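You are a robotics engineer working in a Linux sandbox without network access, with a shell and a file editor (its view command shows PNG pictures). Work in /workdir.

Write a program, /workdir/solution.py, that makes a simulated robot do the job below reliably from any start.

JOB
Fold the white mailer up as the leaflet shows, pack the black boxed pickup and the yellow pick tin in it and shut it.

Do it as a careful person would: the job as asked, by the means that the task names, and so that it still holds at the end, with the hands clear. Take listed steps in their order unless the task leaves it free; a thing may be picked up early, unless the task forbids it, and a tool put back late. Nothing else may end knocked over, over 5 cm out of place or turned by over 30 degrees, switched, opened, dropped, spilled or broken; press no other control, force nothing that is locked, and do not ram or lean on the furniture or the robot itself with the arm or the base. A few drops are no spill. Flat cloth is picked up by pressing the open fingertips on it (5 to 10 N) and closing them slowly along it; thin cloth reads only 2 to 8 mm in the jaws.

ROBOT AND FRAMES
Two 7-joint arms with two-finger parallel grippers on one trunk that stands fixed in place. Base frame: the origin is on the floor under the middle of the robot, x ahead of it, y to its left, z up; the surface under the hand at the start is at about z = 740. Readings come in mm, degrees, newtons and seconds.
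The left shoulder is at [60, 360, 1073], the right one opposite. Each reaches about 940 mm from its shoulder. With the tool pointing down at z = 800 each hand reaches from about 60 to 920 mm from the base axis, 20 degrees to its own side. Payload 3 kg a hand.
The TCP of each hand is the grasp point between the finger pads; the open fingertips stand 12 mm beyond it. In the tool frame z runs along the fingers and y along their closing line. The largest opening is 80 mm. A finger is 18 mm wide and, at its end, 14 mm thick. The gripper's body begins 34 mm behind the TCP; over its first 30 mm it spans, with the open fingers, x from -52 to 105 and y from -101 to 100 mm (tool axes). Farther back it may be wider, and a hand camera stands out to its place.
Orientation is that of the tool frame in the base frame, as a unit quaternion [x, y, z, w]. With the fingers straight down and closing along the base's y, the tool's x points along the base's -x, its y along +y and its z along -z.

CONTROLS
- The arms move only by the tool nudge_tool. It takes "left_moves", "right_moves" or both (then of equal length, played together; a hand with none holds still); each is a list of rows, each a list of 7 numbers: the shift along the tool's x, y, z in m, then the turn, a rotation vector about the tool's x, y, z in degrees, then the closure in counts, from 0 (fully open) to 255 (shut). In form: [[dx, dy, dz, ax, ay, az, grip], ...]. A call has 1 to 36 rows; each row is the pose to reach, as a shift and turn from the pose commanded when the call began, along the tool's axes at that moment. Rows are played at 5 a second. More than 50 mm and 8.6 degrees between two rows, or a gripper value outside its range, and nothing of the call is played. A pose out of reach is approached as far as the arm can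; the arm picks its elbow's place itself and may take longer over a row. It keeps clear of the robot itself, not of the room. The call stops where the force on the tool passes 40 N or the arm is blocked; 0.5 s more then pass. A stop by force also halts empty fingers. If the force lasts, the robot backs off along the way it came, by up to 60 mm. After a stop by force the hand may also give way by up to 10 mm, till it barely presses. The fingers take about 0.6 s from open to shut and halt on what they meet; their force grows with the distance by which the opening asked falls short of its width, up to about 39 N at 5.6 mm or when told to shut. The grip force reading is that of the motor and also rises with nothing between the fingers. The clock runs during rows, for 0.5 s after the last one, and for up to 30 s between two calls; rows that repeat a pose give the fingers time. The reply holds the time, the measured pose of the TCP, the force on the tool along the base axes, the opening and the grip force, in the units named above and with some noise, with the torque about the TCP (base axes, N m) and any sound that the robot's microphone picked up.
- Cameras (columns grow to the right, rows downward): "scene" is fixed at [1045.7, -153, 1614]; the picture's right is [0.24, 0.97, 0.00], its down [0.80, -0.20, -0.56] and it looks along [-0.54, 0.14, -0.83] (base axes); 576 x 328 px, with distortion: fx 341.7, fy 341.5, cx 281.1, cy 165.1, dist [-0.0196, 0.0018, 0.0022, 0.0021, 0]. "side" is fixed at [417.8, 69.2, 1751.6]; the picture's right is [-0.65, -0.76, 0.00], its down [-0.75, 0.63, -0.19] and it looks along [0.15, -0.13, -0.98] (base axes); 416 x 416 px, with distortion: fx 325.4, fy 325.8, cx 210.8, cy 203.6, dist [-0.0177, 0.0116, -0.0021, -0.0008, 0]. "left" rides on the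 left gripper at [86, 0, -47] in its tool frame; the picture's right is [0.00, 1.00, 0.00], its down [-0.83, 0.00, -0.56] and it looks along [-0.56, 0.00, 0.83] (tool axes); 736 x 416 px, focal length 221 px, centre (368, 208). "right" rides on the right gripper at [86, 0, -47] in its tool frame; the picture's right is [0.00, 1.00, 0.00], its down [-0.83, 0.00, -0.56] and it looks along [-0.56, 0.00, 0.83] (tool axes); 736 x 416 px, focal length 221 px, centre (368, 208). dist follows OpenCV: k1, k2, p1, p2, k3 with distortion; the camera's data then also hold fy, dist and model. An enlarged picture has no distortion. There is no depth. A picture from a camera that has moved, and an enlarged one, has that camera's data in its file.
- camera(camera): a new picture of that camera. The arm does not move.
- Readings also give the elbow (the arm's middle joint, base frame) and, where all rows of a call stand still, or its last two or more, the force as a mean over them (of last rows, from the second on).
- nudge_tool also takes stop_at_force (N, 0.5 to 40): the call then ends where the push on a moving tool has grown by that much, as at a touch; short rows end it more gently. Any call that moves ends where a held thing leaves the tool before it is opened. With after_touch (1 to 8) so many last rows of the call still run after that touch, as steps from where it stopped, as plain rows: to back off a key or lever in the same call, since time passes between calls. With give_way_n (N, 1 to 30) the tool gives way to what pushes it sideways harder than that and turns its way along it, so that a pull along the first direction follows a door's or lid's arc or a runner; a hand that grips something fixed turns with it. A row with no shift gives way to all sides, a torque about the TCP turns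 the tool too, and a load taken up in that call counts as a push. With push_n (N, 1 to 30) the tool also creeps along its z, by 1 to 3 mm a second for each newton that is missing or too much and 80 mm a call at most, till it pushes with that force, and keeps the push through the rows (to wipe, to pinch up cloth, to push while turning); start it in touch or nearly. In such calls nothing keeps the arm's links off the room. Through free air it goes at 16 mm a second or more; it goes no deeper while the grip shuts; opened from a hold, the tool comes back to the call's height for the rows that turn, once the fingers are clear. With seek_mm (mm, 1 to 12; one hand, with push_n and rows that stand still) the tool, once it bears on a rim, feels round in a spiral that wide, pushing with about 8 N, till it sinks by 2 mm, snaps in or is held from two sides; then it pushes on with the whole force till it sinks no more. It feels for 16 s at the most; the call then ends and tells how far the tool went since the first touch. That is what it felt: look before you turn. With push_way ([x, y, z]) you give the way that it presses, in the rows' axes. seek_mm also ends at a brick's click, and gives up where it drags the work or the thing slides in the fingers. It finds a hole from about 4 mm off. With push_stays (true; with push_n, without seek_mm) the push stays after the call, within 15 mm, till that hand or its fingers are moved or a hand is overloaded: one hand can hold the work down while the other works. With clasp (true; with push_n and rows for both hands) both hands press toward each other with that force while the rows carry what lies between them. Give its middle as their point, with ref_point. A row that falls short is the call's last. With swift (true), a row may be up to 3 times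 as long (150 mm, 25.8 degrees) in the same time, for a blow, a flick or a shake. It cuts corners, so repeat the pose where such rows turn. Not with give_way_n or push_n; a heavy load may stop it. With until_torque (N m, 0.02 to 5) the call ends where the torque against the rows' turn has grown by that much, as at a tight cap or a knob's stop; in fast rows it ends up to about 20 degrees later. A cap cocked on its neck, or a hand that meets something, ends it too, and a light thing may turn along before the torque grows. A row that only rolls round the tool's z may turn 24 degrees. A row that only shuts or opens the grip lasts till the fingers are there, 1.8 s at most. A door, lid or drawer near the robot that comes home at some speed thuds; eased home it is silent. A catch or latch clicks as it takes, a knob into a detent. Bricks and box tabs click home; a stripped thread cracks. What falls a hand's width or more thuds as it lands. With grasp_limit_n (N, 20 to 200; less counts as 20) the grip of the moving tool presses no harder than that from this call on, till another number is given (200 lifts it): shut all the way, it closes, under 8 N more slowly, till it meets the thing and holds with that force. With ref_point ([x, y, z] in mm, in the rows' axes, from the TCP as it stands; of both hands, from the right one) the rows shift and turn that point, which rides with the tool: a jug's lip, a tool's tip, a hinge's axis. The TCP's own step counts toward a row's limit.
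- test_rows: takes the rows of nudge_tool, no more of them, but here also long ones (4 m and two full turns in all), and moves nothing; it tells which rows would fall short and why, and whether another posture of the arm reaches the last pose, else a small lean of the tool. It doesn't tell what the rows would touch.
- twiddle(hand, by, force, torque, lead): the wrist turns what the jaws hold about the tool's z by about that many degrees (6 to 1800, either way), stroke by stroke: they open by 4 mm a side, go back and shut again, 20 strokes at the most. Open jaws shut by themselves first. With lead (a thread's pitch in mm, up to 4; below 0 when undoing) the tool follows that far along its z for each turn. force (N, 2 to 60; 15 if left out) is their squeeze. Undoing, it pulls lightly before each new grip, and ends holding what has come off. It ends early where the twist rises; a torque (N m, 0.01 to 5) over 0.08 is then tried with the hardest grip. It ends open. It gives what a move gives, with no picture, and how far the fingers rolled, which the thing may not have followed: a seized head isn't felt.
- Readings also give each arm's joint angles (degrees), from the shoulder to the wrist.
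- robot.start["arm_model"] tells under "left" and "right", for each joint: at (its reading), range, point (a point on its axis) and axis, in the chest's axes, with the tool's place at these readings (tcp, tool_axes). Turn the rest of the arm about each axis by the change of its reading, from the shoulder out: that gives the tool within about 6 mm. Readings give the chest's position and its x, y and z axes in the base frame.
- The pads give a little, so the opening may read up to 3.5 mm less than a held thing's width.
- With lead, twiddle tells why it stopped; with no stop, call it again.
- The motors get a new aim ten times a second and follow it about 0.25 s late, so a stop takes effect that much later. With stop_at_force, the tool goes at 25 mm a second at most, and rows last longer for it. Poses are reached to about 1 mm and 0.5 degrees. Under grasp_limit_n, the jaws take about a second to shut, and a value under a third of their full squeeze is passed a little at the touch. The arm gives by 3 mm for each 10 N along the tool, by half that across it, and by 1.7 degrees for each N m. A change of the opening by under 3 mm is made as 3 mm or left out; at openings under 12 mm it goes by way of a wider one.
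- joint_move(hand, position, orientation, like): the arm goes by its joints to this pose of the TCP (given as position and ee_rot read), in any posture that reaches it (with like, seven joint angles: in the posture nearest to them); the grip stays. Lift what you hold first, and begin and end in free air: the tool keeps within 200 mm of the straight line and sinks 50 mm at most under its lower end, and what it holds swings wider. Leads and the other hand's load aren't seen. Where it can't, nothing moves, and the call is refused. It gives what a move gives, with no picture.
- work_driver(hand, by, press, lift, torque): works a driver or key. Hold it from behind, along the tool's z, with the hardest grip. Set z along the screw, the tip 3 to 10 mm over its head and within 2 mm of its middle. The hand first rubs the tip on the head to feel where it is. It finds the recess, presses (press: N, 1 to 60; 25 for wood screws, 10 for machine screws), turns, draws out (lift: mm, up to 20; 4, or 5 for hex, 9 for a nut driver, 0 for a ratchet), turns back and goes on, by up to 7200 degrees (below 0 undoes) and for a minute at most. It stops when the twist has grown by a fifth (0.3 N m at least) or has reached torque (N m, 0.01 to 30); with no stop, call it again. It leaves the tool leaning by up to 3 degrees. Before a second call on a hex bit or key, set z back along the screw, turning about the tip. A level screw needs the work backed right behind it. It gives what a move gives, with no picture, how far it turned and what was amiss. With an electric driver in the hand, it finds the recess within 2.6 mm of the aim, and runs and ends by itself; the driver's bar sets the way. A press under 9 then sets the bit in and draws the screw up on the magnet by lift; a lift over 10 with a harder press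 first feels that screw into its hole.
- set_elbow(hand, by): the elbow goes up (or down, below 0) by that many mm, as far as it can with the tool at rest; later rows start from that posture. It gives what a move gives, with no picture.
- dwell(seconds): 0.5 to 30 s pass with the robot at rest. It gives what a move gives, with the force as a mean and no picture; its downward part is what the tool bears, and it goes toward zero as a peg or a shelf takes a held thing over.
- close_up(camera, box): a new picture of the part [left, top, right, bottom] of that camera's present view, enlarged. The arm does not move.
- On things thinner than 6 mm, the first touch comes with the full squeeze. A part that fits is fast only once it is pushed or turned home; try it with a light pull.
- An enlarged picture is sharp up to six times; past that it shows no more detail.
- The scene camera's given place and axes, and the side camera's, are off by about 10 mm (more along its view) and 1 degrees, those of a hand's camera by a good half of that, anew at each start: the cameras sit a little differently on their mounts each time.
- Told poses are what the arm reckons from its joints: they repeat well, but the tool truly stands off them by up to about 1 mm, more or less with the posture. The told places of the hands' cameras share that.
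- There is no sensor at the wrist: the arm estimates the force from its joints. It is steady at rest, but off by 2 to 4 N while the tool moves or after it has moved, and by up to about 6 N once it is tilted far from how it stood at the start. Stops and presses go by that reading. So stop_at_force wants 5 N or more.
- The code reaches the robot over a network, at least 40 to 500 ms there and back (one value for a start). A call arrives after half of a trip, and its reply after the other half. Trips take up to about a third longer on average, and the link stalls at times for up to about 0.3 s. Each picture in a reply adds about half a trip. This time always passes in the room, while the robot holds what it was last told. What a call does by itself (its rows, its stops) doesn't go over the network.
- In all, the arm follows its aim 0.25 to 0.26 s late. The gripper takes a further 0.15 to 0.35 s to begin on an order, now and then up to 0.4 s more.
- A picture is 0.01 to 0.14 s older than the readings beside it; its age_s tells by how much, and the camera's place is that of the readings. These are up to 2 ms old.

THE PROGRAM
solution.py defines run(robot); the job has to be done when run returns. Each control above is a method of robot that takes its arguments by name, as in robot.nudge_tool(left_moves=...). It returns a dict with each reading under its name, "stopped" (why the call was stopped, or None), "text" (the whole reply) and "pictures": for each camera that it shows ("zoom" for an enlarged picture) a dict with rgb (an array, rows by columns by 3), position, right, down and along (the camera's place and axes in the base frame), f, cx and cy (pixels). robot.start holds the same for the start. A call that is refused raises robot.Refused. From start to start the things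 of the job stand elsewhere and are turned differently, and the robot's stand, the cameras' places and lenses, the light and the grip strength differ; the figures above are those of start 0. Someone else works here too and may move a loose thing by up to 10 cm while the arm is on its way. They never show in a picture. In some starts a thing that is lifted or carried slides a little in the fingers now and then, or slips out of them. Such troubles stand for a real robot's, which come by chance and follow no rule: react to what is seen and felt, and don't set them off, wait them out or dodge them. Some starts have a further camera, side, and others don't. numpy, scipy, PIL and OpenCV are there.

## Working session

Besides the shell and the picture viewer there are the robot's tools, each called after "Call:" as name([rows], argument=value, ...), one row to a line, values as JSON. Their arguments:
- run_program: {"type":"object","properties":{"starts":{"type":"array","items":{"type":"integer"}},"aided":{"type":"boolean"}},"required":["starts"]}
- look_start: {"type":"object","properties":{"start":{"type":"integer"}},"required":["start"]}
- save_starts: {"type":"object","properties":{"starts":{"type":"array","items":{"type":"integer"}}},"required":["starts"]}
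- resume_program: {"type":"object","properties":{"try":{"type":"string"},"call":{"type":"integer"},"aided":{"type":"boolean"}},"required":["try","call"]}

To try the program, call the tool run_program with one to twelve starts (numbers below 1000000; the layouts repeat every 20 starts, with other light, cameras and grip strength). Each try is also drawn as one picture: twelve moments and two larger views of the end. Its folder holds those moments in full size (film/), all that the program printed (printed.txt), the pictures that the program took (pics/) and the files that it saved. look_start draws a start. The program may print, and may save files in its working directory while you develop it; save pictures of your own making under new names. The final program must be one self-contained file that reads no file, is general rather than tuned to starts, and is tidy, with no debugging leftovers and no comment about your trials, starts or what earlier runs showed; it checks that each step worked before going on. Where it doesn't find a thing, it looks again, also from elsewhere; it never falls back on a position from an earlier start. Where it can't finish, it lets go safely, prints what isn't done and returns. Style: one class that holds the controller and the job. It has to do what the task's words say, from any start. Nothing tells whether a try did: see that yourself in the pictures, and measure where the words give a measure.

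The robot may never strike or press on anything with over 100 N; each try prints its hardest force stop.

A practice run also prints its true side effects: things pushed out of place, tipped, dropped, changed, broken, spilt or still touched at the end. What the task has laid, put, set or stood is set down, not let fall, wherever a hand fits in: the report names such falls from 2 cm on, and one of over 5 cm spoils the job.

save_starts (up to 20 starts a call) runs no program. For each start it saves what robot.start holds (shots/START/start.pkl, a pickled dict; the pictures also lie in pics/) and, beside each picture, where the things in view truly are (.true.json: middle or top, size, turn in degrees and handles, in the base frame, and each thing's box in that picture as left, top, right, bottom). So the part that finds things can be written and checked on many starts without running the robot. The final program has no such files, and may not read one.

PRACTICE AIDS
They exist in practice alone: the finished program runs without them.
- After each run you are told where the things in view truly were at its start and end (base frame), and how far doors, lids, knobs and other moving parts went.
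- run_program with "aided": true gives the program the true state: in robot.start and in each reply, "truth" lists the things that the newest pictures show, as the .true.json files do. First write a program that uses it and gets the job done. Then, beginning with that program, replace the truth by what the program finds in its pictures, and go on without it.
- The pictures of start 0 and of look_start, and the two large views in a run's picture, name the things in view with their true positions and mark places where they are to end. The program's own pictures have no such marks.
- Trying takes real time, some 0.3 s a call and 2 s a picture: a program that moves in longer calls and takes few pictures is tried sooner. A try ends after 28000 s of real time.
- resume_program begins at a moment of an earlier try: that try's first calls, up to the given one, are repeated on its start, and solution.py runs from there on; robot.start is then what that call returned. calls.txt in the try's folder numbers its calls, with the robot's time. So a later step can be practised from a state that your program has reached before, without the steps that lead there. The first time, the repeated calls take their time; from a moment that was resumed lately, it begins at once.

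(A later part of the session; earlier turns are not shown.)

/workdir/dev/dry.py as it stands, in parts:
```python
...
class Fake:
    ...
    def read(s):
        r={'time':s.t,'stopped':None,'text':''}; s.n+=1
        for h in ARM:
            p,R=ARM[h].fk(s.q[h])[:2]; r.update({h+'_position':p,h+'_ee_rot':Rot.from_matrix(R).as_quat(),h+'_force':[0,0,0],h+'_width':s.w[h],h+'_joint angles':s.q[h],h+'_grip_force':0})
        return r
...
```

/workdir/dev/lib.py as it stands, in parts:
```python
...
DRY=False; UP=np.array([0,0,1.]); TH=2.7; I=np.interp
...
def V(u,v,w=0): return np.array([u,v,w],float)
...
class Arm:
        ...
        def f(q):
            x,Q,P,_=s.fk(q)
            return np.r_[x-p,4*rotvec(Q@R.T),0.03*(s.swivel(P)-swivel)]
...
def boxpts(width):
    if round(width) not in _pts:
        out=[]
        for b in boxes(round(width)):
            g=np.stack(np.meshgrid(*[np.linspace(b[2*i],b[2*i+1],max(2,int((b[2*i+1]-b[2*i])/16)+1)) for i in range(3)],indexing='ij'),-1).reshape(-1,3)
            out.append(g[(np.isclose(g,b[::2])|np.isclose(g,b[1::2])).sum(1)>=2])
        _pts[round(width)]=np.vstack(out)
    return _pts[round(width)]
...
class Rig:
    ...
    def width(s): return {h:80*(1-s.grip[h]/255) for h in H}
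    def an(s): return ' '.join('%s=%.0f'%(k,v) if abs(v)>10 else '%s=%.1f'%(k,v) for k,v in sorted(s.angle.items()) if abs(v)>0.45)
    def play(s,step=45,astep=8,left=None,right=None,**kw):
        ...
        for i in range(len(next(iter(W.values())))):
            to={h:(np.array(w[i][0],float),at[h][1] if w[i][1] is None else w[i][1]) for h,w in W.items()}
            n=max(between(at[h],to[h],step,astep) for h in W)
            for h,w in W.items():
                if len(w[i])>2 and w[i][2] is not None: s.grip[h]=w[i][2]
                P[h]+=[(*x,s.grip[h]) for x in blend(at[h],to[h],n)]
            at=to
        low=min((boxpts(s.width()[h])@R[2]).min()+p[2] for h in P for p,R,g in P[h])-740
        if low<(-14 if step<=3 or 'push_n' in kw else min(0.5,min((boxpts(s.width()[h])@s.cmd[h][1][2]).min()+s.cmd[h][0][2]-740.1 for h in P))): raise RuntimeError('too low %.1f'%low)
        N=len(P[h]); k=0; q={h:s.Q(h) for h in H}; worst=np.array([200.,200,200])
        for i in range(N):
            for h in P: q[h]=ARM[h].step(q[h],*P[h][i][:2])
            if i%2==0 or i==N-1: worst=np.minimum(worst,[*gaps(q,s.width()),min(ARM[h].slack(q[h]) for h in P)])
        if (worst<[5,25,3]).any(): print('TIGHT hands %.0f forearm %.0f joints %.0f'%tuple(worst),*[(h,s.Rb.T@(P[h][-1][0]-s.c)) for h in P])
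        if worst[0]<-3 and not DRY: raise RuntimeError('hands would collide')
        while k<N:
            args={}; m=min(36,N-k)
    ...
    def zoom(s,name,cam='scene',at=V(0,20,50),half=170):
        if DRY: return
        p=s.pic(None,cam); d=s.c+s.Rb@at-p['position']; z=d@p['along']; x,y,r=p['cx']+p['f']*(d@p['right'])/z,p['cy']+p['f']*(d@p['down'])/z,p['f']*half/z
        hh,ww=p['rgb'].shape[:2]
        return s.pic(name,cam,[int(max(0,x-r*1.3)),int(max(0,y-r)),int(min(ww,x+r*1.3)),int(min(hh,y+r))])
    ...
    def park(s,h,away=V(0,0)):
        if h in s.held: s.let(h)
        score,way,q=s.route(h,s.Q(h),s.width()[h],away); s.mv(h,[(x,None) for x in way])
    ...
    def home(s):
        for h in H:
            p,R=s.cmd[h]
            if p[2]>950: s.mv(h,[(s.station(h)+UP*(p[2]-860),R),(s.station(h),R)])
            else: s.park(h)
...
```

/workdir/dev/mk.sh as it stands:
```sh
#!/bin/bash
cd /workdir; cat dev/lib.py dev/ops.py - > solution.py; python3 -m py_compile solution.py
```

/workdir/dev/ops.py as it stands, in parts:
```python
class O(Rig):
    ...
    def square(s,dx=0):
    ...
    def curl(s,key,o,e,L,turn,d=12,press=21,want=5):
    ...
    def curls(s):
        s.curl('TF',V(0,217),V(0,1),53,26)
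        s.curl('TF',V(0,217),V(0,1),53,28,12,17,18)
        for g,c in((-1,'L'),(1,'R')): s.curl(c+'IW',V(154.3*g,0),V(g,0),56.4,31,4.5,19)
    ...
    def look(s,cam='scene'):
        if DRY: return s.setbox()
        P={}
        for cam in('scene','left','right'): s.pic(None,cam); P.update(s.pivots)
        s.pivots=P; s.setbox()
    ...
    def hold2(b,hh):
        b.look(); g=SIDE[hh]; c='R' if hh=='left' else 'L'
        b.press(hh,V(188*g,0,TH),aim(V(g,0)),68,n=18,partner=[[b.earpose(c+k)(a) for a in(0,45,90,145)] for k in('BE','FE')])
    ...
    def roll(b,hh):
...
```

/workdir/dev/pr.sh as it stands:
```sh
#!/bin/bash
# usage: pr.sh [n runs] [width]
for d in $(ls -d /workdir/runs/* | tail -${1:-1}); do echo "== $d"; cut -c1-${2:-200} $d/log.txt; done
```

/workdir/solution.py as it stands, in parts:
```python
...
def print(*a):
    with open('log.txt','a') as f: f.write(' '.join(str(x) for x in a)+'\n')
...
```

View /workdir/start0/pics/000_side.png

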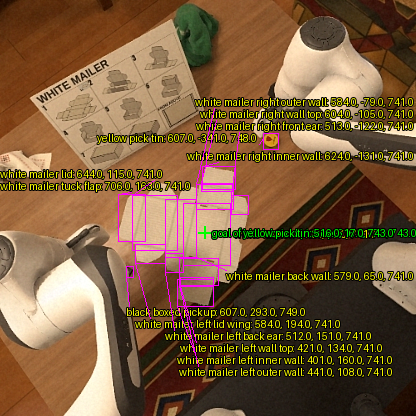

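```bash
cd /workdir; ls; ls runs | tail -8; tail -30 solution.py; cat dev/cam.py dev/room.py; python3 -c "
import json
d=json.load(open('shots/6/pics/000_side.true.json')) if __import__('os').path.exists('shots/6/pics/000_side.true.json') else json.load(open('shots/6/pics/000_scene.true.json'))
for t in d['things']: print(t)
"
```

```text
__pycache__
dev
pics
runs
shots
solution.py
start0
summ.py
062_start6
063_start6
064_start6
065_start6
066_start6
067_start6
068_start6
069_start6
        def bends(a): return np.array([min(a,90),0,0])+np.r_[0,rest[1:]+np.array([8,7])*min(a/14,1)]*(1-max(a-90,0)/165)+np.array([0,90,90])*max(a-90,0)/165
        def at(a):
            t=np.cumsum(bends(a)); z=88+1.35j+(L*np.exp(1j*np.radians(t))).sum(); return V(g*z.real,3,z.imag),t[-1]
        over=at(0)[0][2]-1.8
        def f(a,out=0):
            E,t=at(a); d=V(g*cos(t),0,sin(t)); n=V(-g*sin(t),0,cos(t)); o=I(t,[60,100,180,250],[over,20,24,14])
            pt=E-o*(UP if t<90 else d)-n*I(t,[60,90],[0,1.35])+V(g,0)*(out-I(E[2],[25,70],[2,0])*(t<90))
            return b.W(pt+V(g,0)*6.75*I(t,[170,190],[1,-1]),R,V(0,sg*46.75,11.6),0)
        return f,lambda a:dict(zip((c+'OW',c+'WT',c+'IW'),bends(a))),V(0,sg*46.75,11.6)
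    def roll(b,hh):
        h=OTHER[hh]; g=SIDE[h]; b.look(); f,angles,off=b.rollpose(g); way=[f(0,8)]+[f(a) for a in(45,90,170,255)]
        R=aim(V(-g,0)); v=-54-40*cos(b.angle['FW']); T=lambda v,w,width:b.W(V(-56*g,v,w),R,grip=counts(width))
        b.enter(hh,[T(v,75,36),T(v,36,36)],partner=[way]); b.mv(hh,[T(v,36,36),T(-54,36,36),T(-54,36,36)],step=10)
        b.mv(hh,[T(-54,36,0)]*6); b.hold(hh,10); b.log('pinch %.1f'%b.last[hh+'_width'],hh); b.expect(FW=90)
        b.clear('roll',f,[0,45,90,130,170,210,255],angles,angles(0))
        b.enter(h,way); b.mv(h,[f(0)]*3,step=2); b.log('in',h,off); a0=0
        for a in(14,45,90,130,170,210,235,250):
            b.mv(h,[f(x) for x in np.linspace(a0,a,(a-a0)//(1 if a<20 else 3)+1)[1:]]+[f(a)]); a0=a; b.log('roll%d'%a,h,off)
            if a in(90,170,235): b.zoom('roll%d_%d'%(g,a),half=110)
        p,R,_=f(250); T=lambda width:b.W(V(g*(76.5+width/2) if width>16 else g*84.5,3,18),b.Rb.T@R,grip=counts(width))
        b.mv(h,[T(x) for x in(80,70,60,50,40,30,22,16)]+[T(16)]*2); b.log('near %.1f g%.0f'%(b.last[h+'_width'],b.last[h+'_grip_force']),h)
        b.mv(h,[T(0)]*6); b.log('click %.1f %s'%(b.last[h+'_width'],[l for l in b.last['text'].split('\n') if 'lick' in l or 'ound' in l]),h)
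        b.mv(h,[(*T(0)[:2],counts(40))]*5); b.expect(**angles(255)); b.log('open',h); b.park(h)
        b.mv(hh,[(*b.pose(hh),counts(30))]*5); b.park(hh)
def run(robot):
    b=O(robot); b.look(); hh='left'; print(b.an())
    if DRY: b.home(); b.square(10)
    b.curls()
    for f,hh in((b.front1,'left'),(b.side_hold,'left'),(b.back2,'left'),(b.front2,'left'),(b.ears,'left'),(b.park,'left'),(b.hold2,'right'),(b.ears,'right'),(b.park,'right'),(b.roll,'left'),(b.roll,'right')): print('#',f.__name__); f(hh)
    b.look(); print(b.an()); b.zoom('end')
import numpy as np,cv2
def proj(pic,X):
    d=X-pic['position']; z=d@pic['along']; z=np.where(z>1,z,np.nan)
    x=(d@pic['right'])/z; y=(d@pic['down'])/z
    if 'dist' in pic:
        k1,k2,p1,p2,k3=pic['dist']; r=np.minimum(x*x+y*y,4); g=1+k1*r+k2*r*r+k3*r**3
        x,y=x*g+2*p1*x*y+p2*(r+2*x*x),y*g+p1*(r+2*y*y)+2*p2*x*y
    return np.stack([pic['cx']+pic['f']*x,pic['cy']+pic.get('fy',pic['f'])*y],-1)
def plan(pic,X):
    q=np.nan_to_num(proj(pic,X),nan=-10).astype(np.float32)
    return cv2.remap(pic['rgb'],q[...,0]-.5,q[...,1]-.5,cv2.INTER_LINEAR)
import json,glob
exec(open('/workdir/dev/lib.py').read().replace('def print','def print2'))
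X=cloud({})
for n in range(20):
    T={t['name']:t for f in glob.glob(f'/workdir/shots/{n}/pics/*.true.json') for t in json.load(open(f))['things']}
    m=T['white mailer']; Y=X@rot(UP,m['yaw']).T+m['centre']; near,far=Y[:,0].min(),Y[:,0].max()
    if n==6: T['mailer leaflet']={'centre':[835,-52,873],'yaw':-85}
    s=''
    if 'mailer leaflet' in T:
        l=T['mailer leaflet']; a=l['yaw']+90; nn=V(cos(a),sin(a)); d=nn@l['centre']-96.5
        s='foot@y0 %.0f foot@-60 %.0f gap %.0f y %d yaw %d'%((d)/nn[0],(d+60*nn[1])/nn[0],d-(Y@nn).max(),l['centre'][1],a)
    print(n,m['centre'][:2],m['yaw'],'near %.0f far %.0f len %.0f'%(near,far,far-near),s,[T[k]['centre'][:2] for k in('black boxed pickup','yellow pick tin') if k in T])
{'name': 'white mailer', 'centre': [446.0, -60.0, 741.0], 'size': [176.0, 108.0, 3.0], 'yaw': -70.0, 'tilt': 0, 'foot_top_z': [740.0, 743.0], 'box': [182, 221, 240, 279]}
{'name': 'black boxed pickup', 'centre': [505.0, 352.0, 749.0], 'size': [88.0, 40.0, 18.0], 'yaw': -18.0, 'tilt': 0, 'foot_top_z': [740.0, 758.0], 'box': [117, 129, 151, 147]}
{'name': 'white mailer inside', 'top': [450.0, -59.0, 743.0], 'size': [132.0, 81.0], 'yaw': -70.0}
{'name': 'yellow pick tin', 'centre': [467.0, -352.0, 748.0], 'size': [49.0, 49.0, 16.0], 'yaw': -100.0, 'tilt': 0, 'foot_top_z': [740.0, 756.0], 'box': [311, 321, 322, 341]}
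{'name': 'white mailer right inner wall', 'centre': [510.0, -232.0, 741.0], 'handles': [[517.0, -252.0, 741.0]], 'moves': 'turns', 'axis': [-0.94, -0.35, 0.0], 'pivot': [500.0, -205.0, 741.0], 'now': 0.0, 'shut_open': [90.0, 0.0], 'box': [276, 274, 302, 299]}
{'name': 'white mailer right wall top', 'centre': [498.0, -202.0, 741.0], 'moves': 'turns', 'axis': [-0.94, -0.35, 0.0], 'pivot': [497.0, -199.0, 741.0], 'now': 0.0, 'shut_open': [90.0, 0.0], 'box': [273, 272, 280, 284]}
{'name': 'white mailer left lid wing', 'centre': [568.0, 89.0, 741.0], 'handles': [[571.0, 112.0, 741.0]], 'moves': 'turns', 'axis': [0.94, 0.35, 0.0], 'pivot': [574.0, 68.0, 741.0], 'now': 0.0, 'shut_open': [90.0, 0.0], 'box': [206, 171, 231, 203]}
{'name': 'white mailer right outer wall', 'centre': [487.0, -171.0, 741.0], 'moves': 'turns', 'axis': [-0.94, -0.35, 0.0], 'pivot': [477.0, -143.0, 741.0], 'now': -0.0, 'shut_open': [90.0, 0.0], 'box': [259, 260, 278, 281]}
{'name': 'white mailer right back ear', 'centre': [561.0, -134.0, 741.0], 'handles': [[564.0, -152.0, 741.0]], 'moves': 'turns', 'axis': [-0.94, -0.35, 0.0], 'pivot': [555.0, -111.0, 741.0], 'now': 0.0, 'shut_open': [90.0, 0.0]}
{'name': 'white mailer left back ear', 'centre': [486.0, 70.0, 741.0], 'handles': [[476.0, 86.0, 741.0]], 'moves': 'turns', 'axis': [0.94, 0.35, 0.0], 'pivot': [496.0, 48.0, 741.0], 'now': 0.0, 'shut_open': [90.0, 0.0], 'box': [187, 199, 212, 220]}
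{'name': 'white mailer right front ear', 'centre': [407.0, -191.0, 741.0], 'handles': [[417.0, -206.0, 741.0]], 'moves': 'turns', 'axis': [-0.94, -0.35, 0.0], 'pivot': [397.0, -169.0, 741.0], 'now': -0.0, 'shut_open': [90.0, 0.0]}
{'name': 'white mailer lid', 'centre': [602.0, -3.0, 741.0], 'moves': 'turns', 'axis': [0.35, -0.94, 0.0], 'pivot': [552.0, -21.0, 741.0], 'now': -0.0, 'shut_open': [90.0, 0.0], 'box': [215, 171, 283, 218]}
{'name': 'white mailer tuck flap', 'centre': [675.0, 24.0, 741.0], 'handles': [[692.0, 30.0, 741.0]], 'moves': 'turns', 'axis': [0.35, -0.94, 0.0], 'pivot': [651.0, 15.0, 741.0], 'now': -0.0, 'shut_open': [90.0, 0.0], 'box': [234, 159, 288, 195]}
{'name': 'white mailer right lid wing', 'centre': [636.0, -96.0, 741.0], 'handles': [[653.0, -111.0, 741.0]], 'moves': 'turns', 'axis': [-0.94, -0.35, 0.0], 'pivot': [627.0, -76.0, 741.0], 'now': 0.0, 'shut_open': [90.0, 0.0]}
{'name': 'white mailer back wall', 'centre': [525.0, -31.0, 741.0], 'moves': 'turns', 'axis': [0.35, -0.94, 0.0], 'pivot': [497.0, -42.0, 741.0], 'now': -0.0, 'shut_open': [90.0, 0.0], 'box': [203, 203, 245, 239]}
{'name': 'white mailer left outer wall', 'centre': [406.0, 50.0, 741.0], 'moves': 'turns', 'axis': [0.94, 0.35, 0.0], 'pivot': [416.0, 23.0, 741.0], 'now': -0.0, 'shut_open': [90.0, 0.0], 'box': [161, 211, 201, 256]}
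```

```bash
cd /workdir; python3 - <<'EOF'
s=open('dev/lib.py').read()
old="min(0.5,min((boxpts(s.width()[h])@s.cmd[h][1][2]).min()+s.cmd[h][0][2]-740.1 for h in P))"
new="min(0.5,min((boxpts(s.width()[h])@s.cmd[h][1][2]).min()+s.cmd[h][0][2]-743 for h in P))"
assert old in s
open('dev/lib.py','w').write(s.replace(old,new))
EOF
sh dev/mk.sh <<'EOF'
def run(robot):
    b=O(robot); b.look(); hh='left'; print(b.an())
    if DRY: b.home(); b.square(10); b.curls()
    else: b.angle['TF']=9.5; b.curl('TF',V(0,217),V(0,1),53,28,12,17,18)
    for f,hh in((b.front1,'left'),(b.side_hold,'left'),(b.back2,'left'),(b.front2,'left'),(b.ears,'left'),(b.park,'left'),(b.hold2,'right'),(b.ears,'right'),(b.park,'right'),(b.roll,'left'),(b.roll,'right')): print('#',f.__name__); f(hh)
    b.look(); print(b.an()); b.zoom('end')
EOF
Q=clear N=999 python3 dev/dry.py 6
```

```text
6 t=504 calls=194 
   clear RBE 0:9RLW 20:14RFE 45:8FW 70:12lid 90:10FW 120:10FW 145:7FW 
   clear RFE 0:12FW 20:13FW 45:14RIW 70:17RIW 90:19RFE 120:23RFE 145:22FW 
   clear LBE 0:9LLW 20:14LFE 45:8FW 70:12lid 90:10FW 120:10FW 145:7FW 
   clear LFE 0:12FW 20:13FW 45:14LIW 70:17LIW 90:19LFE 120:23LFE 145:22FW 
   clear roll 0:31RIW 45:28RIW 90:22RLW 130:19RLW 170:16lid 210:13lid 255:2RIW 
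   POSTURE [-31.  26.  29. 151. -63.  14.  58.] [-39.  29.  36. 150. -69.  18.  62.] 
   TIGHT hands 2 forearm 102 joints 27 ('right', array([89.2,  3. , 71.1])) 
   TIGHT hands 2 forearm 102 joints 30 ('right', array([94.6,  3. , 46.2])) 
   ROUTE right 4 [84.5  3.  29.6] 
   clear roll 0:31LIW 45:28LIW 90:22LLW 130:19LLW 170:16lid 210:13lid 255:2LIW 
   TIGHT hands 2 forearm 111 joints 32 ('left', array([-89.2,   3. ,  71.1])) 
   TIGHT hands 2 forearm 111 joints 35 ('left', array([-94.6,   3. ,  46.2])) 
   ROUTE left 4 [-84.5   3.   29.6] 
   BW=77 FW=90 LBE=86 LFE=86 LIW=90 LOW=90 LWT=90 RBE=86 RFE=86 RIW=90 ROW=90 RWT=90 TF=22 lid=6.0 14
```

Call:
resume_program(try="060_start6", call=119, aided=true)

```text
start 6: the program crashed; ended at 541 s after 112 calls; force stops 1, the hardest at 40 N; side effects: mailer right inner is still touched; picture: runs/070_start6/film.png
truly, at the start (base frame, mm): white mailer middle [446.0, -60.0, 741.0], turned -70.0 degrees; black boxed pickup middle [505.0, 352.0, 749.0], turned -18.0 degrees; white mailer inside top [450.0, -59.0, 743.0], turned -70.0 degrees; yellow pick tin middle [467.0, -352.0, 748.0], turned -100.0 degrees; white mailer right inner wall middle [510.0, -232.0, 741.0], turned to 0.0 degrees (shut 90.0, open 0.0); white mailer right wall top middle [498.0, -202.0, 741.0], turned to 0.0 degrees (shut 90.0, open 0.0); white mailer left lid wing middle [568.0, 89.0, 741.0], turned to 0.0 degrees (shut 90.0, open 0.0); white mailer right outer wall middle [487.0, -171.0, 741.0], turned to -0.0 degrees (shut 90.0, open 0.0); white mailer right back ear middle [561.0, -134.0, 741.0], turned to 0.0 degrees (shut 90.0, open 0.0); white mailer left back ear middle [486.0, 70.0, 741.0],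 turned to 0.0 degrees (shut 90.0, open 0.0); white mailer right front ear middle [407.0, -191.0, 741.0], turned to -0.0 degrees (shut 90.0, open 0.0); white mailer lid middle [602.0, -3.0, 741.0], turned to -0.0 degrees (shut 90.0, open 0.0); white mailer tuck flap middle [675.0, 24.0, 741.0], turned to -0.0 degrees (shut 90.0, open 0.0); white mailer right lid wing middle [636.0, -96.0, 741.0], turned to 0.0 degrees (shut 90.0, open 0.0); white mailer back wall middle [525.0, -31.0, 741.0], turned to -0.0 degrees (shut 90.0, open 0.0); white mailer left outer wall middle [406.0, 50.0, 741.0], turned to -0.0 degrees (shut 90.0, open 0.0)
truly, at the end (base frame, mm): white mailer middle [432.0, -31.0, 742.0], turned -97.0 degrees; black boxed pickup middle [505.0, 352.0, 749.0], turned -18.0 degrees; white mailer inside top [436.0, -32.0, 744.0], turned -97.0 degrees; yellow pick tin middle [467.0, -352.0, 748.0], turned -100.0 degrees; white mailer right inner wall middle [411.0, -213.0, 741.0], turned to 4.0 degrees (shut 90.0, open 0.0); white mailer right wall top middle [415.0, -181.0, 742.0], turned to -3.6 degrees (shut 90.0, open 0.0); white mailer left back ear middle [507.0, 70.0, 768.0], turned to 1.3 degrees (shut 90.0, open 0.0); white mailer left wall top middle [450.0, 119.0, 742.0], turned to -1.4 degrees (shut 90.0, open 0.0); white mailer left outer wall middle [446.0, 86.0, 742.0], turned to 0.2 degrees (shut 90.0, open 0.0); white mailer left inner wall middle [453.0, 151.0, 744.0], turned to 7.3 degrees (shut 90.0, open 0.0); white mailer right outer wall middle [418.0, -148.0, 742.0], turned to -0.6 degrees (shut 90.0, open 0.0); white mailer left lid wing middle [533.0, 57.0, 848.0], turned to 0.0 degrees (shut 90.0, open 0.0); white mailer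 right back ear middle [463.0, -123.0, 777.0], turned to 82.0 degrees (shut 90.0, open 0.0); white mailer right front ear middle [385.0, -111.0, 775.0], turned to 88.7 degrees (shut 90.0, open 0.0); white mailer left front ear middle [384.0, 84.0, 769.0], turned to -1.0 degrees (shut 90.0, open 0.0); white mailer back wall middle [495.0, -38.0, 770.0], turned to 70.8 degrees (shut 90.0, open 0.0)
truly, parts that move: white mailer right inner wall turns from 90 (shut) to 0 (open) degrees: 0 at the start, 0 to 10.5 on the way, 4 at the end; white mailer right wall top turns from 90 (shut) to 0 (open) degrees: 0 at the start, -3.6 to 1 on the way, -3.6 at the end; white mailer left lid wing turns from 90 (shut) to 0 (open) degrees: 0 at the start, 0 to 0 on the way, 0 at the end; white mailer right outer wall turns from 90 (shut) to 0 (open) degrees: -0 at the start, -4.8 to 2.4 on the way, -0.6 at the end; white mailer right back ear turns from 90 (shut) to 0 (open) degrees: 0 at the start, -1.1 to 139.2 on the way, 82 at the end; white mailer left back ear turns from 90 (shut) to 0 (open) degrees: 0 at the start, -4 to 1.3 on the way, 1.3 at the end; white mailer right front ear turns from 90 (shut) to 0 (open) degrees: -0 at the start, -5.1 to 150.4 on the way, 88.7 at the end; white mailer lid turns from 90 (shut) to 0 (open) degrees: -0 at the start, -0.1 to 14.5 on the way, 1.1 at the end
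Traceback (most recent call last):
  File "solution.py", line 502, in run
    for f,hh in((b.front1,'left'),(b.side_hold,'left'),(b.back2,'left'),(b.front2,'left'),(b.ears,'left'),(b.park,'left'),(b.hold2,'right'),(b.ears,'right'),(b.park,'right'),(b.roll,'left'),(b.roll,'right')): print('#',f.__name__); f(hh)
                                                                                                                                                                                                                                        ~^^^^
  File "solution.py", line 468, in ears
    c='R' if hh=='left' else 'L'; b.look(); b.ear(c+'BE'); b.look(); b.ear(c+'FE')
                                            ~~~~~^^^^^^^^
  File "solution.py", line 463, in ear
    b.enter(h,[f(0,5)]+[f(a) for a in(45,90,top)],away=V(25*SIDE[h],0)); a0=0
    ~~~~~~~^^^^^^^^^^^^^^^^^^^^^^^^^^^^^^^^^^^^^^^^^^^^^^^^^^^^^^^^^^^^
  File "solution.py", line 267, in enter
    def enter(s,h,poses,**kw): return s.choose([(h,poses)],**kw)
                                      ~~~~~~~~^^^^^^^^^^^^^^^^^^
  File "solution.py", line 286, in choose
    s.cmd[h]=(way[-1],R); s.mv(h,[(x,R,g) for x in way[-2::-1]+[p]])
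                          ~~~~^^^^^^^^^^^^^^^^^^^^^^^^^^^^^^^^^^^^^^
  File "solution.py", line 210, in mv
    def mv(s,h,way,**kw): return s.play(**{h:way},**kw)
                                 ~~~~~~^^^^^^^^^^^^^^^^
  File "solution.py", line 206, in play
    if not kw.get('stop_at_force') and not s.soft: raise RuntimeError('stop')
                                                   ^^^^^^^^^^^^^^^^^^^^^^^^^^
RuntimeError: stop
```

```bash
cd /workdir; sh dev/pr.sh 1 170 | grep -v '^enter'
```

```text
== /workdir/runs/070_start6
LIW=10 RIW=10
curl TF g4 dw2.7 F7 stops 0 rest 11.7
curl TF g8 dw1.8 F17 top LIW=10 RIW=10 TF=42 g0 stops 0 rest 21.7
# front1
press [-35.2 -71.8   3.3] F [-3.1 -3.3 13.5] LIW=10 RIW=10 TF=22 | H-0 | d [0. 0. 2.] -90.0 
in [ 30.3 265.6   4. ] F [-2.1  3.8 -0.4] LIW=10 RIW=10 TF=24 | H14 | d [0. 0. 2.] -90.0 
arc7 [ 29.9 242.6  84.7] F [ 0.7  0.5 -0.3] BW=8.0 FW=4.9 LIW=10 LOW=0.9 RIW=10 TF=29 lid=8.6 | H13 | d [0. 0. 6.] -90.0 5
arc25 [ 30.2 174.2 190.4] F [-0.6  0.3 -2.5] BW=14 FW=21 LIW=10 LOW=1.7 RIW=10 TF=30 lid=13 | H14 | d [ 0. -4. 21.] -90.0 21
arc48 [ 29.2  83.9 260.3] F [-0.6  1.  -1.2] BW=15 FW=44 LIW=10 LOW=2.0 RIW=10 TF=28 lid=11 | H14 | d [  1. -16.  40.] -90.0 44
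arc16 [ 29.9 246.6  99.2] F [-0.7  1.1  0.2] BW=3.0 FW=14 LIW=10 LOW=2.7 RIW=10 TF=24 lid=1.5 | H13 | d [ 1. -1. 15.] -90.0 14
# side_hold
press [-187.3   -0.3    3.4] F [-2.6 -4.6 16.2] BW=1.4 FW=18 LIW=4.0 LOW=-0.7 LWT=-3.5 RIW=10 ROW=0.7 TF=22 | H-2 | d [1. 0. 2.] -98.0 
# back2
in [-29.1 264.9   2.6] F [ 0.4  2.4 -0.6] BW=0.5 FW=18 LIW=3.9 LOW=-0.6 LWT=-3.5 RIW=10 ROW=0.7 TF=26 | H16 | d [ 1. -1.  2.] -98.0 
arc9 [-29.7 250.2  53.3] F [-0.8  0.2 -1.2] BW=8.2 FW=18 LIW=3.6 LWT=-3.7 RIW=10 ROW=0.7 TF=30 lid=7.0 | H16 | d [ 1. -1.  2.] -98.0 
arc26 [-29.8 209.3 117.7] F [-0.8 -0.2 -1.5] BW=23 FW=18 LIW=3.9 LWT=-3.6 RIW=10 ROW=0.7 TF=33 lid=14 | H16 | d [ 1. -1.  2.] -98.0 
arc90 [-29.5  16.  185.6] F [ 0.1  0.3 -0.6] BW=91 FW=18 LIW=3.4 LWT=-3.7 RIW=10 ROW=0.7 TF=26 lid=10 | H16 | d [ 1. -1.  2.] -98.0 
arc138 [ -30.1 -108.5   97.3] F [1.6 0.3 0.3] BW=137 FW=18 LBE=-2.7 LIW=3.4 LWT=-3.7 RIW=10 ROW=0.7 TF=25 lid=14 | H16 | d [ 1. -1.  2.] -98.0 
arc62 [-29.7 139.  174.3] F [-1.4 -1.6 -0.5] BW=80 FW=18 LBE=-1.1 LIW=3.4 LWT=-3.7 RBE=-1.1 RIW=10 ROW=0.7 TF=22 lid=1.4 | H16 | d [ 1. -1.  2.] -98.0 
# front2
in [ -62.1 -107.8    6.7] F [-0.5 -4.4  1.2] BW=80 FW=18 LBE=-1.1 LIW=3.4 LWT=-3.8 RBE=-1.1 RIW=10 TF=22 lid=1.4 | H16 | d [1. 0. 1.] -98.0 
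arc48 [-62.3 -91.4  34.3] F [-1.1 -5.3 -0.4] BW=80 FW=45 LBE=-1.1 LIW=5.0 LOW=-1.3 LWT=-3.1 RBE=-1.1 RIW=10 TF=22 lid=1.4 | H15 | d [1. 1. 5.] -97.0 1
arc90 [-62.1 -54.5  50.1] F [ 0.6 -5.1 -0.9] BW=80 FW=89 LBE=-1.1 LIW=4.3 LOW=-0.7 LWT=-3.4 RBE=-1.1 RIW=10 TF=22 lid=1.4 | H15 | d [1. 1. 3.] -97.0 
arc142 [-62.5 -16.4  33.8] F [-1.  -2.9  5.4] BW=80 FW=138 LBE=-1.1 LFE=-3.2 LIW=3.4 LWT=-3.7 RBE=-1.1 RFE=-3.1 RIW=10 TF=22 lid=1.4 | H15 | d [1. 2. 1.] -97.0 
arc65 [-62.1 -76.6  45.3] F [-2.2 -1.1 -1.5] BW=80 FW=82 LBE=-1.1 LFE=-1.0 LIW=4.3 LOW=-1.2 LWT=-3.5 RBE=-1.1 RFE=-1.0 RIW=10 TF=22 lid=1.4 | H15 | d [1. 1. 2.] -97.0 
# ears
ear20 [120.1  22.1  28.8] F [-0.3  2.  -1.6] BW=89 FW=82 LBE=-1.1 LFE=-1.0 LIW=4.1 LOW=-0.6 LWT=-3.5 RBE=17 RFE=-1.0 RIW=10 TF=22 lid=1.4 | H16 | d [-0. -0.  3.] -98.0 
ear50 [94.5 12.4 31.4] F [ 1.3 -0.7 -0.3] BW=87 FW=82 LBE=-1.1 LFE=-1.0 LIW=4.0 LWT=-3.5 RBE=48 RFE=-1.0 RIW=10 TF=22 lid=1.4 | H15 | d [-0. -0.  3.] -98.0 
ear90 [63.7 20.1 34.8] F [ 0.6 -1.1 -1.2] BW=80 FW=82 LBE=-1.1 LFE=-1.0 LIW=3.7 LWT=-3.7 RBE=87 RFE=-1.0 RIW=10 TF=22 lid=1.4 | H16 | d [-0. -0.  2.] -98.0 
ear145 [32.9 32.3 39.7] F [ 0.1 -1.8 -1.5] BW=70 FW=82 LBE=-1.1 LFE=-1.0 LIW=4.0 LWT=-3.6 RBE=139 RFE=-1.0 RIW=10 TF=22 lid=1.2 | H16 | d [-0. -0.  3.] -98.0 
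back [76.  17.2 34.2] F [-0.4 -1.2 -0.2] BW=70 FW=82 LBE=-1.1 LFE=-1.0 LIW=3.9 LWT=-3.7 RBE=82 RFE=-1.0 RIW=10 TF=22 lid=1.2 | H11 | d [-0. -0.  2.] -98.0 
ear20 [176.5 -52.8  28.2] F [ 0.3 -1.9 -0.2] BW=70 FW=94 LBE=-1.1 LFE=-1.0 LIW=3.9 LOW=-0.6 LWT=-3.5 RBE=82 RFE=14 RIW=10 TF=22 lid=1.2 | H16 | d [-0.  0.  2.] -98.0 
ear50 [167.7 -32.5  30.8] F [ 1.7 -3.7  0.1] BW=70 FW=94 LBE=-1.0 LFE=-1.0 LIW=3.9 LOW=0.9 LWT=-3.4 RBE=82 RFE=44 RIW=10 ROW=-4.8 TF=22 lid=1.2 | H16 | d [-0.  1.  4.] -9
ear90 [139.7 -19.4  33.6] F [ 2.  -0.6 -1. ] BW=70 FW=92 LBE=-1.0 LFE=-1.0 LIW=3.0 LOW=0.5 LWT=-3.3 RBE=82 RFE=102 RIW=10 ROW=-0.6 RWT=1.0 TF=22 lid=1.2 | H15 | d [-2.  4
ear145 [109.6 -30.5  38.7] F [ 1.7  0.  -0.8] BW=70 FW=77 LBE=-1.0 LFE=-1.0 LIW=3.0 LWT=-3.3 RBE=82 RFE=150 RIW=10 RWT=1.0 TF=22 lid=1.2 | H15 | d [-2.  4.  2.] -97.0 
back [153.8 -22.3  32.2] F [-0.8 -1.1 -0.6] BW=70 FW=77 LBE=-1.0 LFE=-1.0 LIW=3.0 LWT=-3.3 RBE=82 RFE=89 RIW=10 RWT=1.0 TF=22 lid=1.2 | H15 | d [-2.  4.  2.] -97.0 
# park
# hold2
press [188.6   0.3   0.9] F [ 1.1 -2.6 16.9] BW=70 FW=76 LBE=-1.0 LFE=-1.0 LIW=7.2 LWT=-1.4 RBE=82 RFE=89 RIW=4.0 ROW=-0.6 RWT=1.0 TF=22 lid=1.1 | H-1 | d [-0.  1.  2.] -
# ears
STOP stopped in row 9 (right hand): the force on the tool passed its limit at 40 N (the readings are from after the
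```

View /workdir/runs/070_start6/film.png

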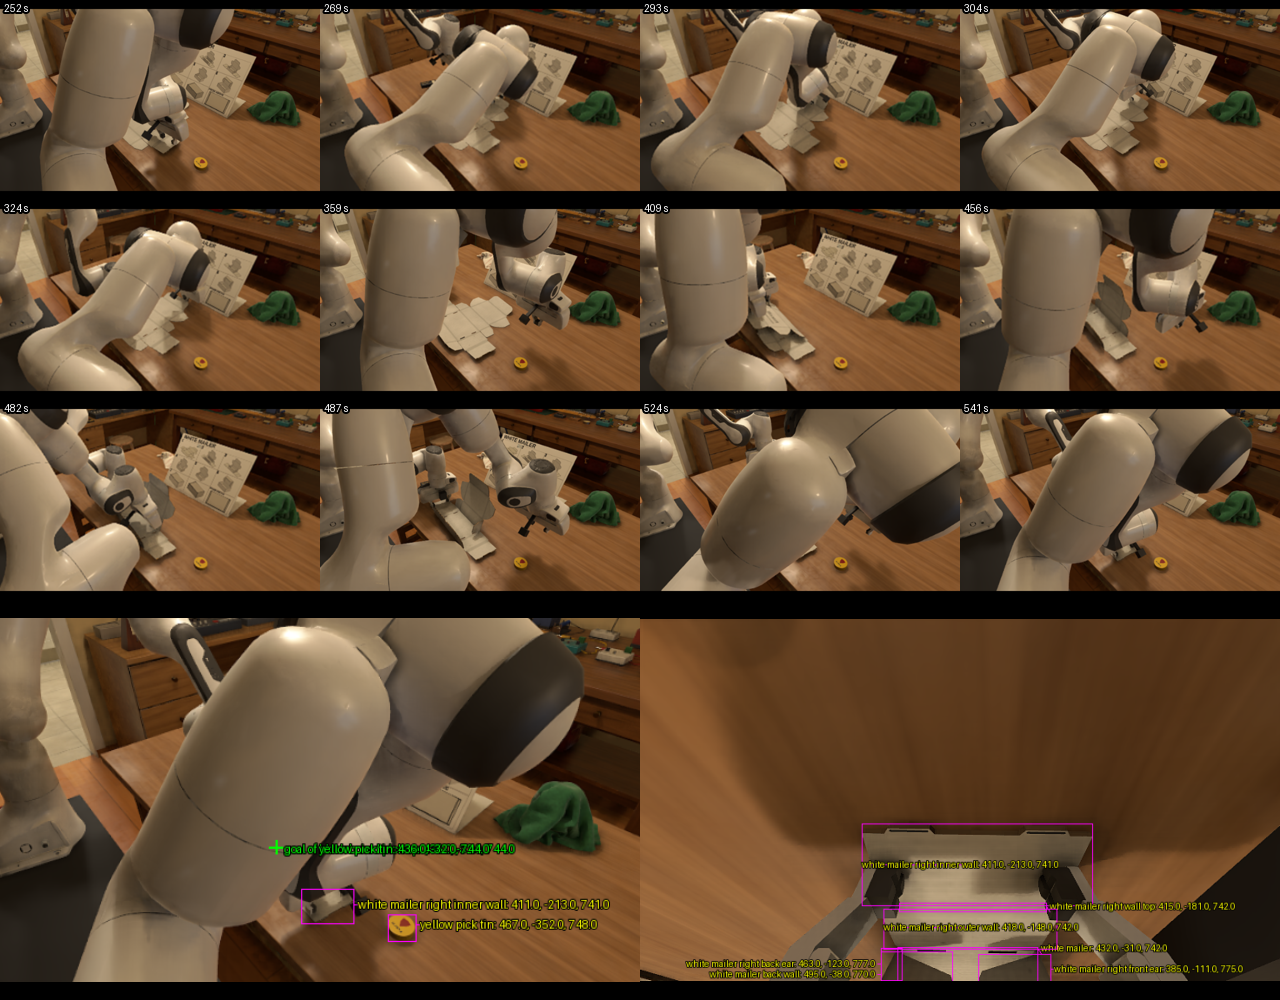

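```bash
cd /workdir
tail -22 runs/070_start6/calls.txt | cut -c1-150; head -3 runs/070_start6/calls.txt | cut -c1-150
```

```text
210 496.0 s nudge_tool
211 497.7 s nudge_tool
212 499.8 s nudge_tool
213 502.3 s nudge_tool
214 505.4 s nudge_tool
215 514.0 s dwell
216 516.3 s nudge_tool
217 519.7 s nudge_tool
218 521.4 s nudge_tool
219 523.8 s nudge_tool
220 524.0 s camera
221 524.2 s camera
222 524.4 s camera
223 527.8 s joint_move
224 530.8 s nudge_tool
225 533.5 s nudge_tool
226 534.8 s nudge_tool
227 534.9 s camera
228 535.1 s camera
229 535.4 s camera
230 538.3 s joint_move
231 541.3 s nudge_tool
1 2.0 s nudge_tool
2 4.3 s nudge_tool
3 8.8 s joint_move
```

```bash
cd /workdir; sh dev/mk.sh <<'EOF'
def run(robot):
    b=O(robot); b.angle={**dict(BW=70,FW=77,LIW=3,RIW=10,RBE=82,RFE=89,TF=22,lid=1),**b.angle}; b.look(); print(b.an())
    if DRY: b.home(); b.square(10); b.angle=dict(BW=70,FW=77,LIW=3,RIW=10,RBE=82,RFE=89,TF=22,lid=1)
    else: b.held={'left'}; b.park('left')
    b.roll('left'); b.look(); print(b.an()); b.zoom('end')
    b.hold2('right') if 0 else None
EOF
Q=clear N=999 python3 dev/dry.py 6
```

```text
6 t=101 calls=36 
   FW=77 LIW=3.0 
   clear roll 0:35RIW 45:32RIW 90:26RIW 130:35RBE 170:35lid 210:16RIW 255:2RIW 
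   TIGHT hands 2 forearm 114 joints 28 ('right', array([89.3,  3. , 72.3])) 
   TIGHT hands 2 forearm 114 joints 32 ('right', array([94.1,  3. , 46.8])) 
   ROUTE right 4 [84.5  3.  29.6] 
   BW=70 FW=90 LIW=3.0 RBE=82 RFE=89 RIW=90 ROW=90 RWT=90 TF=22 lid=1.0 6
```

Call:
resume_program(try="070_start6", call=217, aided=true)

```text
start 6: the program crashed; ended at 578 s after 34 calls; force stops 1, the hardest at 48 N; side effects: mailer front is still touched; mailer right inner is still touched; picture: runs/071_start6/film.png
truly, at the start (base frame, mm): white mailer middle [446.0, -60.0, 741.0], turned -70.0 degrees; black boxed pickup middle [505.0, 352.0, 749.0], turned -18.0 degrees; white mailer inside top [450.0, -59.0, 743.0], turned -70.0 degrees; yellow pick tin middle [467.0, -352.0, 748.0], turned -100.0 degrees; white mailer right inner wall middle [510.0, -232.0, 741.0], turned to 0.0 degrees (shut 90.0, open 0.0); white mailer right wall top middle [498.0, -202.0, 741.0], turned to 0.0 degrees (shut 90.0, open 0.0); white mailer left lid wing middle [568.0, 89.0, 741.0], turned to 0.0 degrees (shut 90.0, open 0.0); white mailer right outer wall middle [487.0, -171.0, 741.0], turned to -0.0 degrees (shut 90.0, open 0.0); white mailer right back ear middle [561.0, -134.0, 741.0], turned to 0.0 degrees (shut 90.0, open 0.0); white mailer left back ear middle [486.0, 70.0, 741.0], turned to 0.0 degrees (shut 90.0, open 0.0); white mailer right front ear middle [407.0, -191.0, 741.0], turned to -0.0 degrees (shut 90.0, open 0.0); white mailer lid middle [602.0, -3.0, 741.0], turned to -0.0 degrees (shut 90.0, open 0.0); white mailer tuck flap middle [675.0, 24.0, 741.0], turned to -0.0 degrees (shut 90.0, open 0.0); white mailer right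 lid wing middle [636.0, -96.0, 741.0], turned to 0.0 degrees (shut 90.0, open 0.0); white mailer back wall middle [525.0, -31.0, 741.0], turned to -0.0 degrees (shut 90.0, open 0.0); white mailer left outer wall middle [406.0, 50.0, 741.0], turned to -0.0 degrees (shut 90.0, open 0.0)
truly, at the end (base frame, mm): white mailer middle [428.0, -51.0, 744.0], turned -100.0 degrees; black boxed pickup middle [505.0, 352.0, 749.0], turned -18.0 degrees; white mailer inside top [432.0, -51.0, 746.0], turned -100.0 degrees; yellow pick tin middle [467.0, -352.0, 748.0], turned -100.0 degrees; white mailer right outer wall middle [413.0, -137.0, 777.0], turned to 90.3 degrees (shut 90.0, open 0.0); white mailer right wall top middle [414.0, -133.0, 808.0], turned to 46.5 degrees (shut 90.0, open 0.0); white mailer right inner wall middle [415.0, -126.0, 782.0], turned to 122.1 degrees (shut 90.0, open 0.0); white mailer right back ear middle [449.0, -140.0, 779.0], turned to 89.7 degrees (shut 90.0, open 0.0); white mailer right front ear middle [383.0, -128.0, 775.0], turned to 89.8 degrees (shut 90.0, open 0.0); white mailer left front ear middle [392.0, 67.0, 769.0], turned to -0.9 degrees (shut 90.0, open 0.0); white mailer front wall middle [374.0, -41.0, 774.0], turned to 89.1 degrees (shut 90.0, open 0.0); white mailer left outer wall middle [448.0, 66.0, 742.0], turned to 1.8 degrees (shut 90.0, open 0.0); white mailer right lid wing middle [486.0, -157.0, 857.0], turned to 0.7 degrees (shut 90.0, open 0.0); white mailer back wall middle [487.0, -60.0, 773.0], turned to 79.1 degrees (shut 90.0, open 0.0); white mailer left wall top middle [453.0, 98.0, 742.0], turned to -1.2 degrees (shut 90.0, open 0.0); white mailer left back ear middle [505.0, 47.0, 768.0], turned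 to -1.0 degrees (shut 90.0, open 0.0)
truly, parts that move: white mailer right inner wall turns from 90 (shut) to 0 (open) degrees: 0 at the start, 0 to 123.4 on the way, 122.1 at the end; white mailer right wall top turns from 90 (shut) to 0 (open) degrees: 0 at the start, -0.2 to 46.5 on the way, 46.5 at the end; white mailer left lid wing turns from 90 (shut) to 0 (open) degrees: 0 at the start, 0 to 0 on the way, 0 at the end; white mailer right outer wall turns from 90 (shut) to 0 (open) degrees: -0 at the start, -4.8 to 90.5 on the way, 90.3 at the end; white mailer right back ear turns from 90 (shut) to 0 (open) degrees: 0 at the start, -1.1 to 140.5 on the way, 89.7 at the end; white mailer left back ear turns from 90 (shut) to 0 (open) degrees: 0 at the start, -4 to 0 on the way, -1 at the end; white mailer right front ear turns from 90 (shut) to 0 (open) degrees: -0 at the start, -5.1 to 148.6 on the way, 89.8 at the end; white mailer lid turns from 90 (shut) to 0 (open) degrees: -0 at the start, -0.1 to 14.5 on the way, 0.2 at the end
Traceback (most recent call last):
  File "solution.py", line 502, in run
    b.roll('left'); b.look(); print(b.an()); b.zoom('end')
    ~~~~~~^^^^^^^^
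  File "solution.py", line 496, in roll
    b.mv(h,[(*T(0)[:2],counts(40))]*5); b.expect(**angles(255)); b.log('open',h); b.park(h)
                                                                                  ~~~~~~^^^
  File "solution.py", line 266, in park
    score,way,q=s.route(h,s.Q(h),s.width()[h],away); s.mv(h,[(x,None) for x in way])
                                                     ~~~~^^^^^^^^^^^^^^^^^^^^^^^^^^^
  File "solution.py", line 210, in mv
    def mv(s,h,way,**kw): return s.play(**{h:way},**kw)
                                 ~~~~~~^^^^^^^^^^^^^^^^
  File "solution.py", line 206, in play
    if not kw.get('stop_at_force') and not s.soft: raise RuntimeError('stop')
                                                   ^^^^^^^^^^^^^^^^^^^^^^^^^^
RuntimeError: stop
```

```bash
cd /workdir; sh dev/pr.sh 1 210 | grep -v '^enter'; ls runs/071*
```

```text
== /workdir/runs/071_start6
BW=80 FW=76 LBE=-1.0 LFE=-1.0 LIW=3.4 LWT=-3.6 RBE=82 RFE=89 RIW=10 RLW=0.7 RWT=0.8 TF=22 lid=1.2
pinch 2.7 [-56.4 -54.5  36.5] F [-0.2 -1.5  9.1] BW=76 FW=90 LBE=-1.0 LFE=-1.0 LIW=7.3 LWT=-1.4 RBE=83 RFE=88 RIW=10 RLW=0.7 RWT=0.8 TF=22 lid=0.5 | H-0 | d [-1. -0.  2.] -97.0 
in [216.6   3.3   1.7] F [ 6.  -0.4 -0.4] BW=76 FW=90 LBE=-1.0 LFE=-1.0 LIW=7.3 LWT=-1.4 RBE=83 RFE=88 RIW=11 RLW=0.7 RWT=0.8 TF=22 lid=0.5 | H9 | d [-2. -0.  2.] -97.0 
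roll14 [201.6   3.3  44.5] F [ 1.1 -0.7 -0.9] BW=76 FW=90 LBE=-1.0 LFE=-1.0 LIW=7.3 LWT=-1.4 RBE=83 RFE=88 RIW=23 RLW=0.7 ROW=11 RWT=0.8 TF=22 lid=0.5 | H8 | d [-2. -0.  2.] -97.0 
roll45 [159.5   3.1  89.3] F [ 2.2 -0.1 -0.1] BW=76 FW=90 LBE=-1.0 LFE=-1.0 LIW=7.3 LWT=-1.4 RBE=83 RFE=88 RIW=28 RLW=0.7 ROW=37 RWT=0.8 TF=22 lid=0.5 | H9 | d [-2.  0.  2.] -97.0 
roll90 [ 78.8   3.1 100.7] F [ 0.7 -0.1 -0.1] BW=76 FW=90 LBE=-1.0 LFE=-1.0 LIW=7.3 LWT=-1.4 RBE=90 RFE=90 RIW=19 RLW=0.7 ROW=90 RWT=0.8 TF=22 lid=0.5 | H11 | d [-2.  0.  2.] -97.0 
roll130 [61.3  3.  84.3] F [-0.1 -0.2  3.6] BW=76 FW=90 LBE=-1.0 LFE=-1.0 LIW=7.3 LWT=-1.4 RBE=91 RFE=90 RIW=38 RLW=0.7 ROW=90 RWT=0.8 TF=22 lid=0.5 | H11 | d [-2.  0.  1.] -97.0 
TIGHT hands 2 forearm 135 joints 28 ('right', array([89.2,  3. , 71.9]))
roll170 [42.7  2.5 60.7] F [ 0.4 -1.9  1.4] BW=76 FW=90 LBE=-1.0 LFE=-1.0 LIW=7.3 LWT=-1.4 RBE=93 RFE=90 RIW=54 RLW=0.7 ROW=90 RWT=0.8 TF=22 lid=0.5 | H11 | d [-2.  0.  1.] -97.0 
TIGHT hands 2 forearm 135 joints 30 ('right', array([94.3,  3. , 46.6]))
roll210 [47.2  2.6 36.1] F [-1.3 -0.4  1.6] BW=76 FW=90 LBE=-1.0 LFE=-1.0 LIW=7.3 LWT=-1.4 RBE=94 RFE=90 RIW=76 RLW=0.7 ROW=90 RWT=0.8 TF=22 lid=0.5 | H11 | d [-1.  1.  1.] -97.0 
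roll235 [57.7  2.8 25.1] F [-4.4 -1.1  4.3] BW=76 FW=90 LBE=-1.0 LFE=-1.0 LIW=7.3 LWT=-1.4 RBE=89 RFE=89 RIW=102 RLW=0.7 ROW=89 RWT=0.8 TF=22 lid=0.5 | H11 | d [-1.  1.  1.] -97.0 
roll250 [65.1  1.5 22.8] F [-11.4  -1.8   6.5] BW=76 FW=90 LBE=-1.0 LFE=-1.0 LIW=7.3 LWT=-1.4 RBE=89 RFE=89 RIW=110 RLW=0.7 ROW=89 RWT=0.8 TF=22 lid=0.5 | H12 | d [ 2. -0.  1.] -98.0 
TIGHT hands 4 forearm 133 joints 28 ('right', array([84.5,  3. , 29.6]))
near 18.3 g14 [84.9  3.1 19.4] F [ 0.8 -0.5  2.6] BW=78 FW=90 LBE=-1.0 LFE=-1.0 LIW=7.3 LWT=-1.4 RBE=89 RFE=90 RIW=115 RLW=0.7 ROW=90 RWT=0.8 TF=22 | H10 | d [ 2. -0.  1.] -97.0 
TIGHT hands 4 forearm 134 joints 28 ('right', array([84.5,  3. , 29.6]))
click 9.3 [] [86.4  3.2 19. ] F [ 5.1 -1.   5.6] BW=78 FW=90 LBE=-1.0 LFE=-1.0 LIW=7.3 LWT=-1.4 RBE=90 RFE=90 RIW=123 RLW=0.7 ROW=90 RWT=0.8 TF=22 | H9 | d [ 0. -0.  1.] -97.0 
open [86.5  3.  19.2] F [ 0.3 -2.3  0. ] BW=79 FW=90 LBE=-1.0 LFE=-0.9 LIW=7.3 LWT=-1.4 RBE=89 RFE=90 RIW=114 RLW=0.7 ROW=90 RWT=0.8 TF=22 | H9 | d [ 0. -0.  1.] -97.0 
ROUTE right 5 [86.9  3.1 30.4]
STOP stopped in row 5 (left hand): the force on the tool passed its limit at 48 N (the readings are from after the 
calls.txt
film
film.png
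log.txt
pics
printed.txt
roll1_170.png
roll1_235.png
roll1_90.png
solution.py
```

```bash
cd /workdir/runs/071_start6; python3 -c "
import cv2,numpy as np,glob
a=[cv2.resize(cv2.imread(f),(520,400)) for f in ('roll1_90.png','roll1_170.png','roll1_235.png')]
fs=sorted(glob.glob('pics/*right.png'))[-3:]
print(fs)
b=[cv2.resize(cv2.imread(f)[100:416,160:576],(520,400)) for f in fs]
cv2.imwrite('/tmp/a.png',np.vstack([np.hstack(a),np.hstack(b)]))
"
```

```text
['pics/265_right.png', 'pics/270_right.png']Traceback (most recent call last):
  File "<string>", line 7, in <module>
    cv2.imwrite('/tmp/a.png',np.vstack([np.hstack(a),np.hstack(b)]))
                             ~~~~~~~~~^^^^^^^^^^^^^^^^^^^^^^^^^^^^^
    return _nx.concatenate(arrs, 0, dtype=dtype, casting=casting)
           ~~~~~~~~~~~~~~~^^^^^^^^^^^^^^^^^^^^^^^^^^^^^^^^^^^^^^^
ValueError: all the input array dimensions except for the concatenation axis must match exactly, but along dimension 1, the array at index 0 has size 1560 and the array at index 1 has size 1040
```

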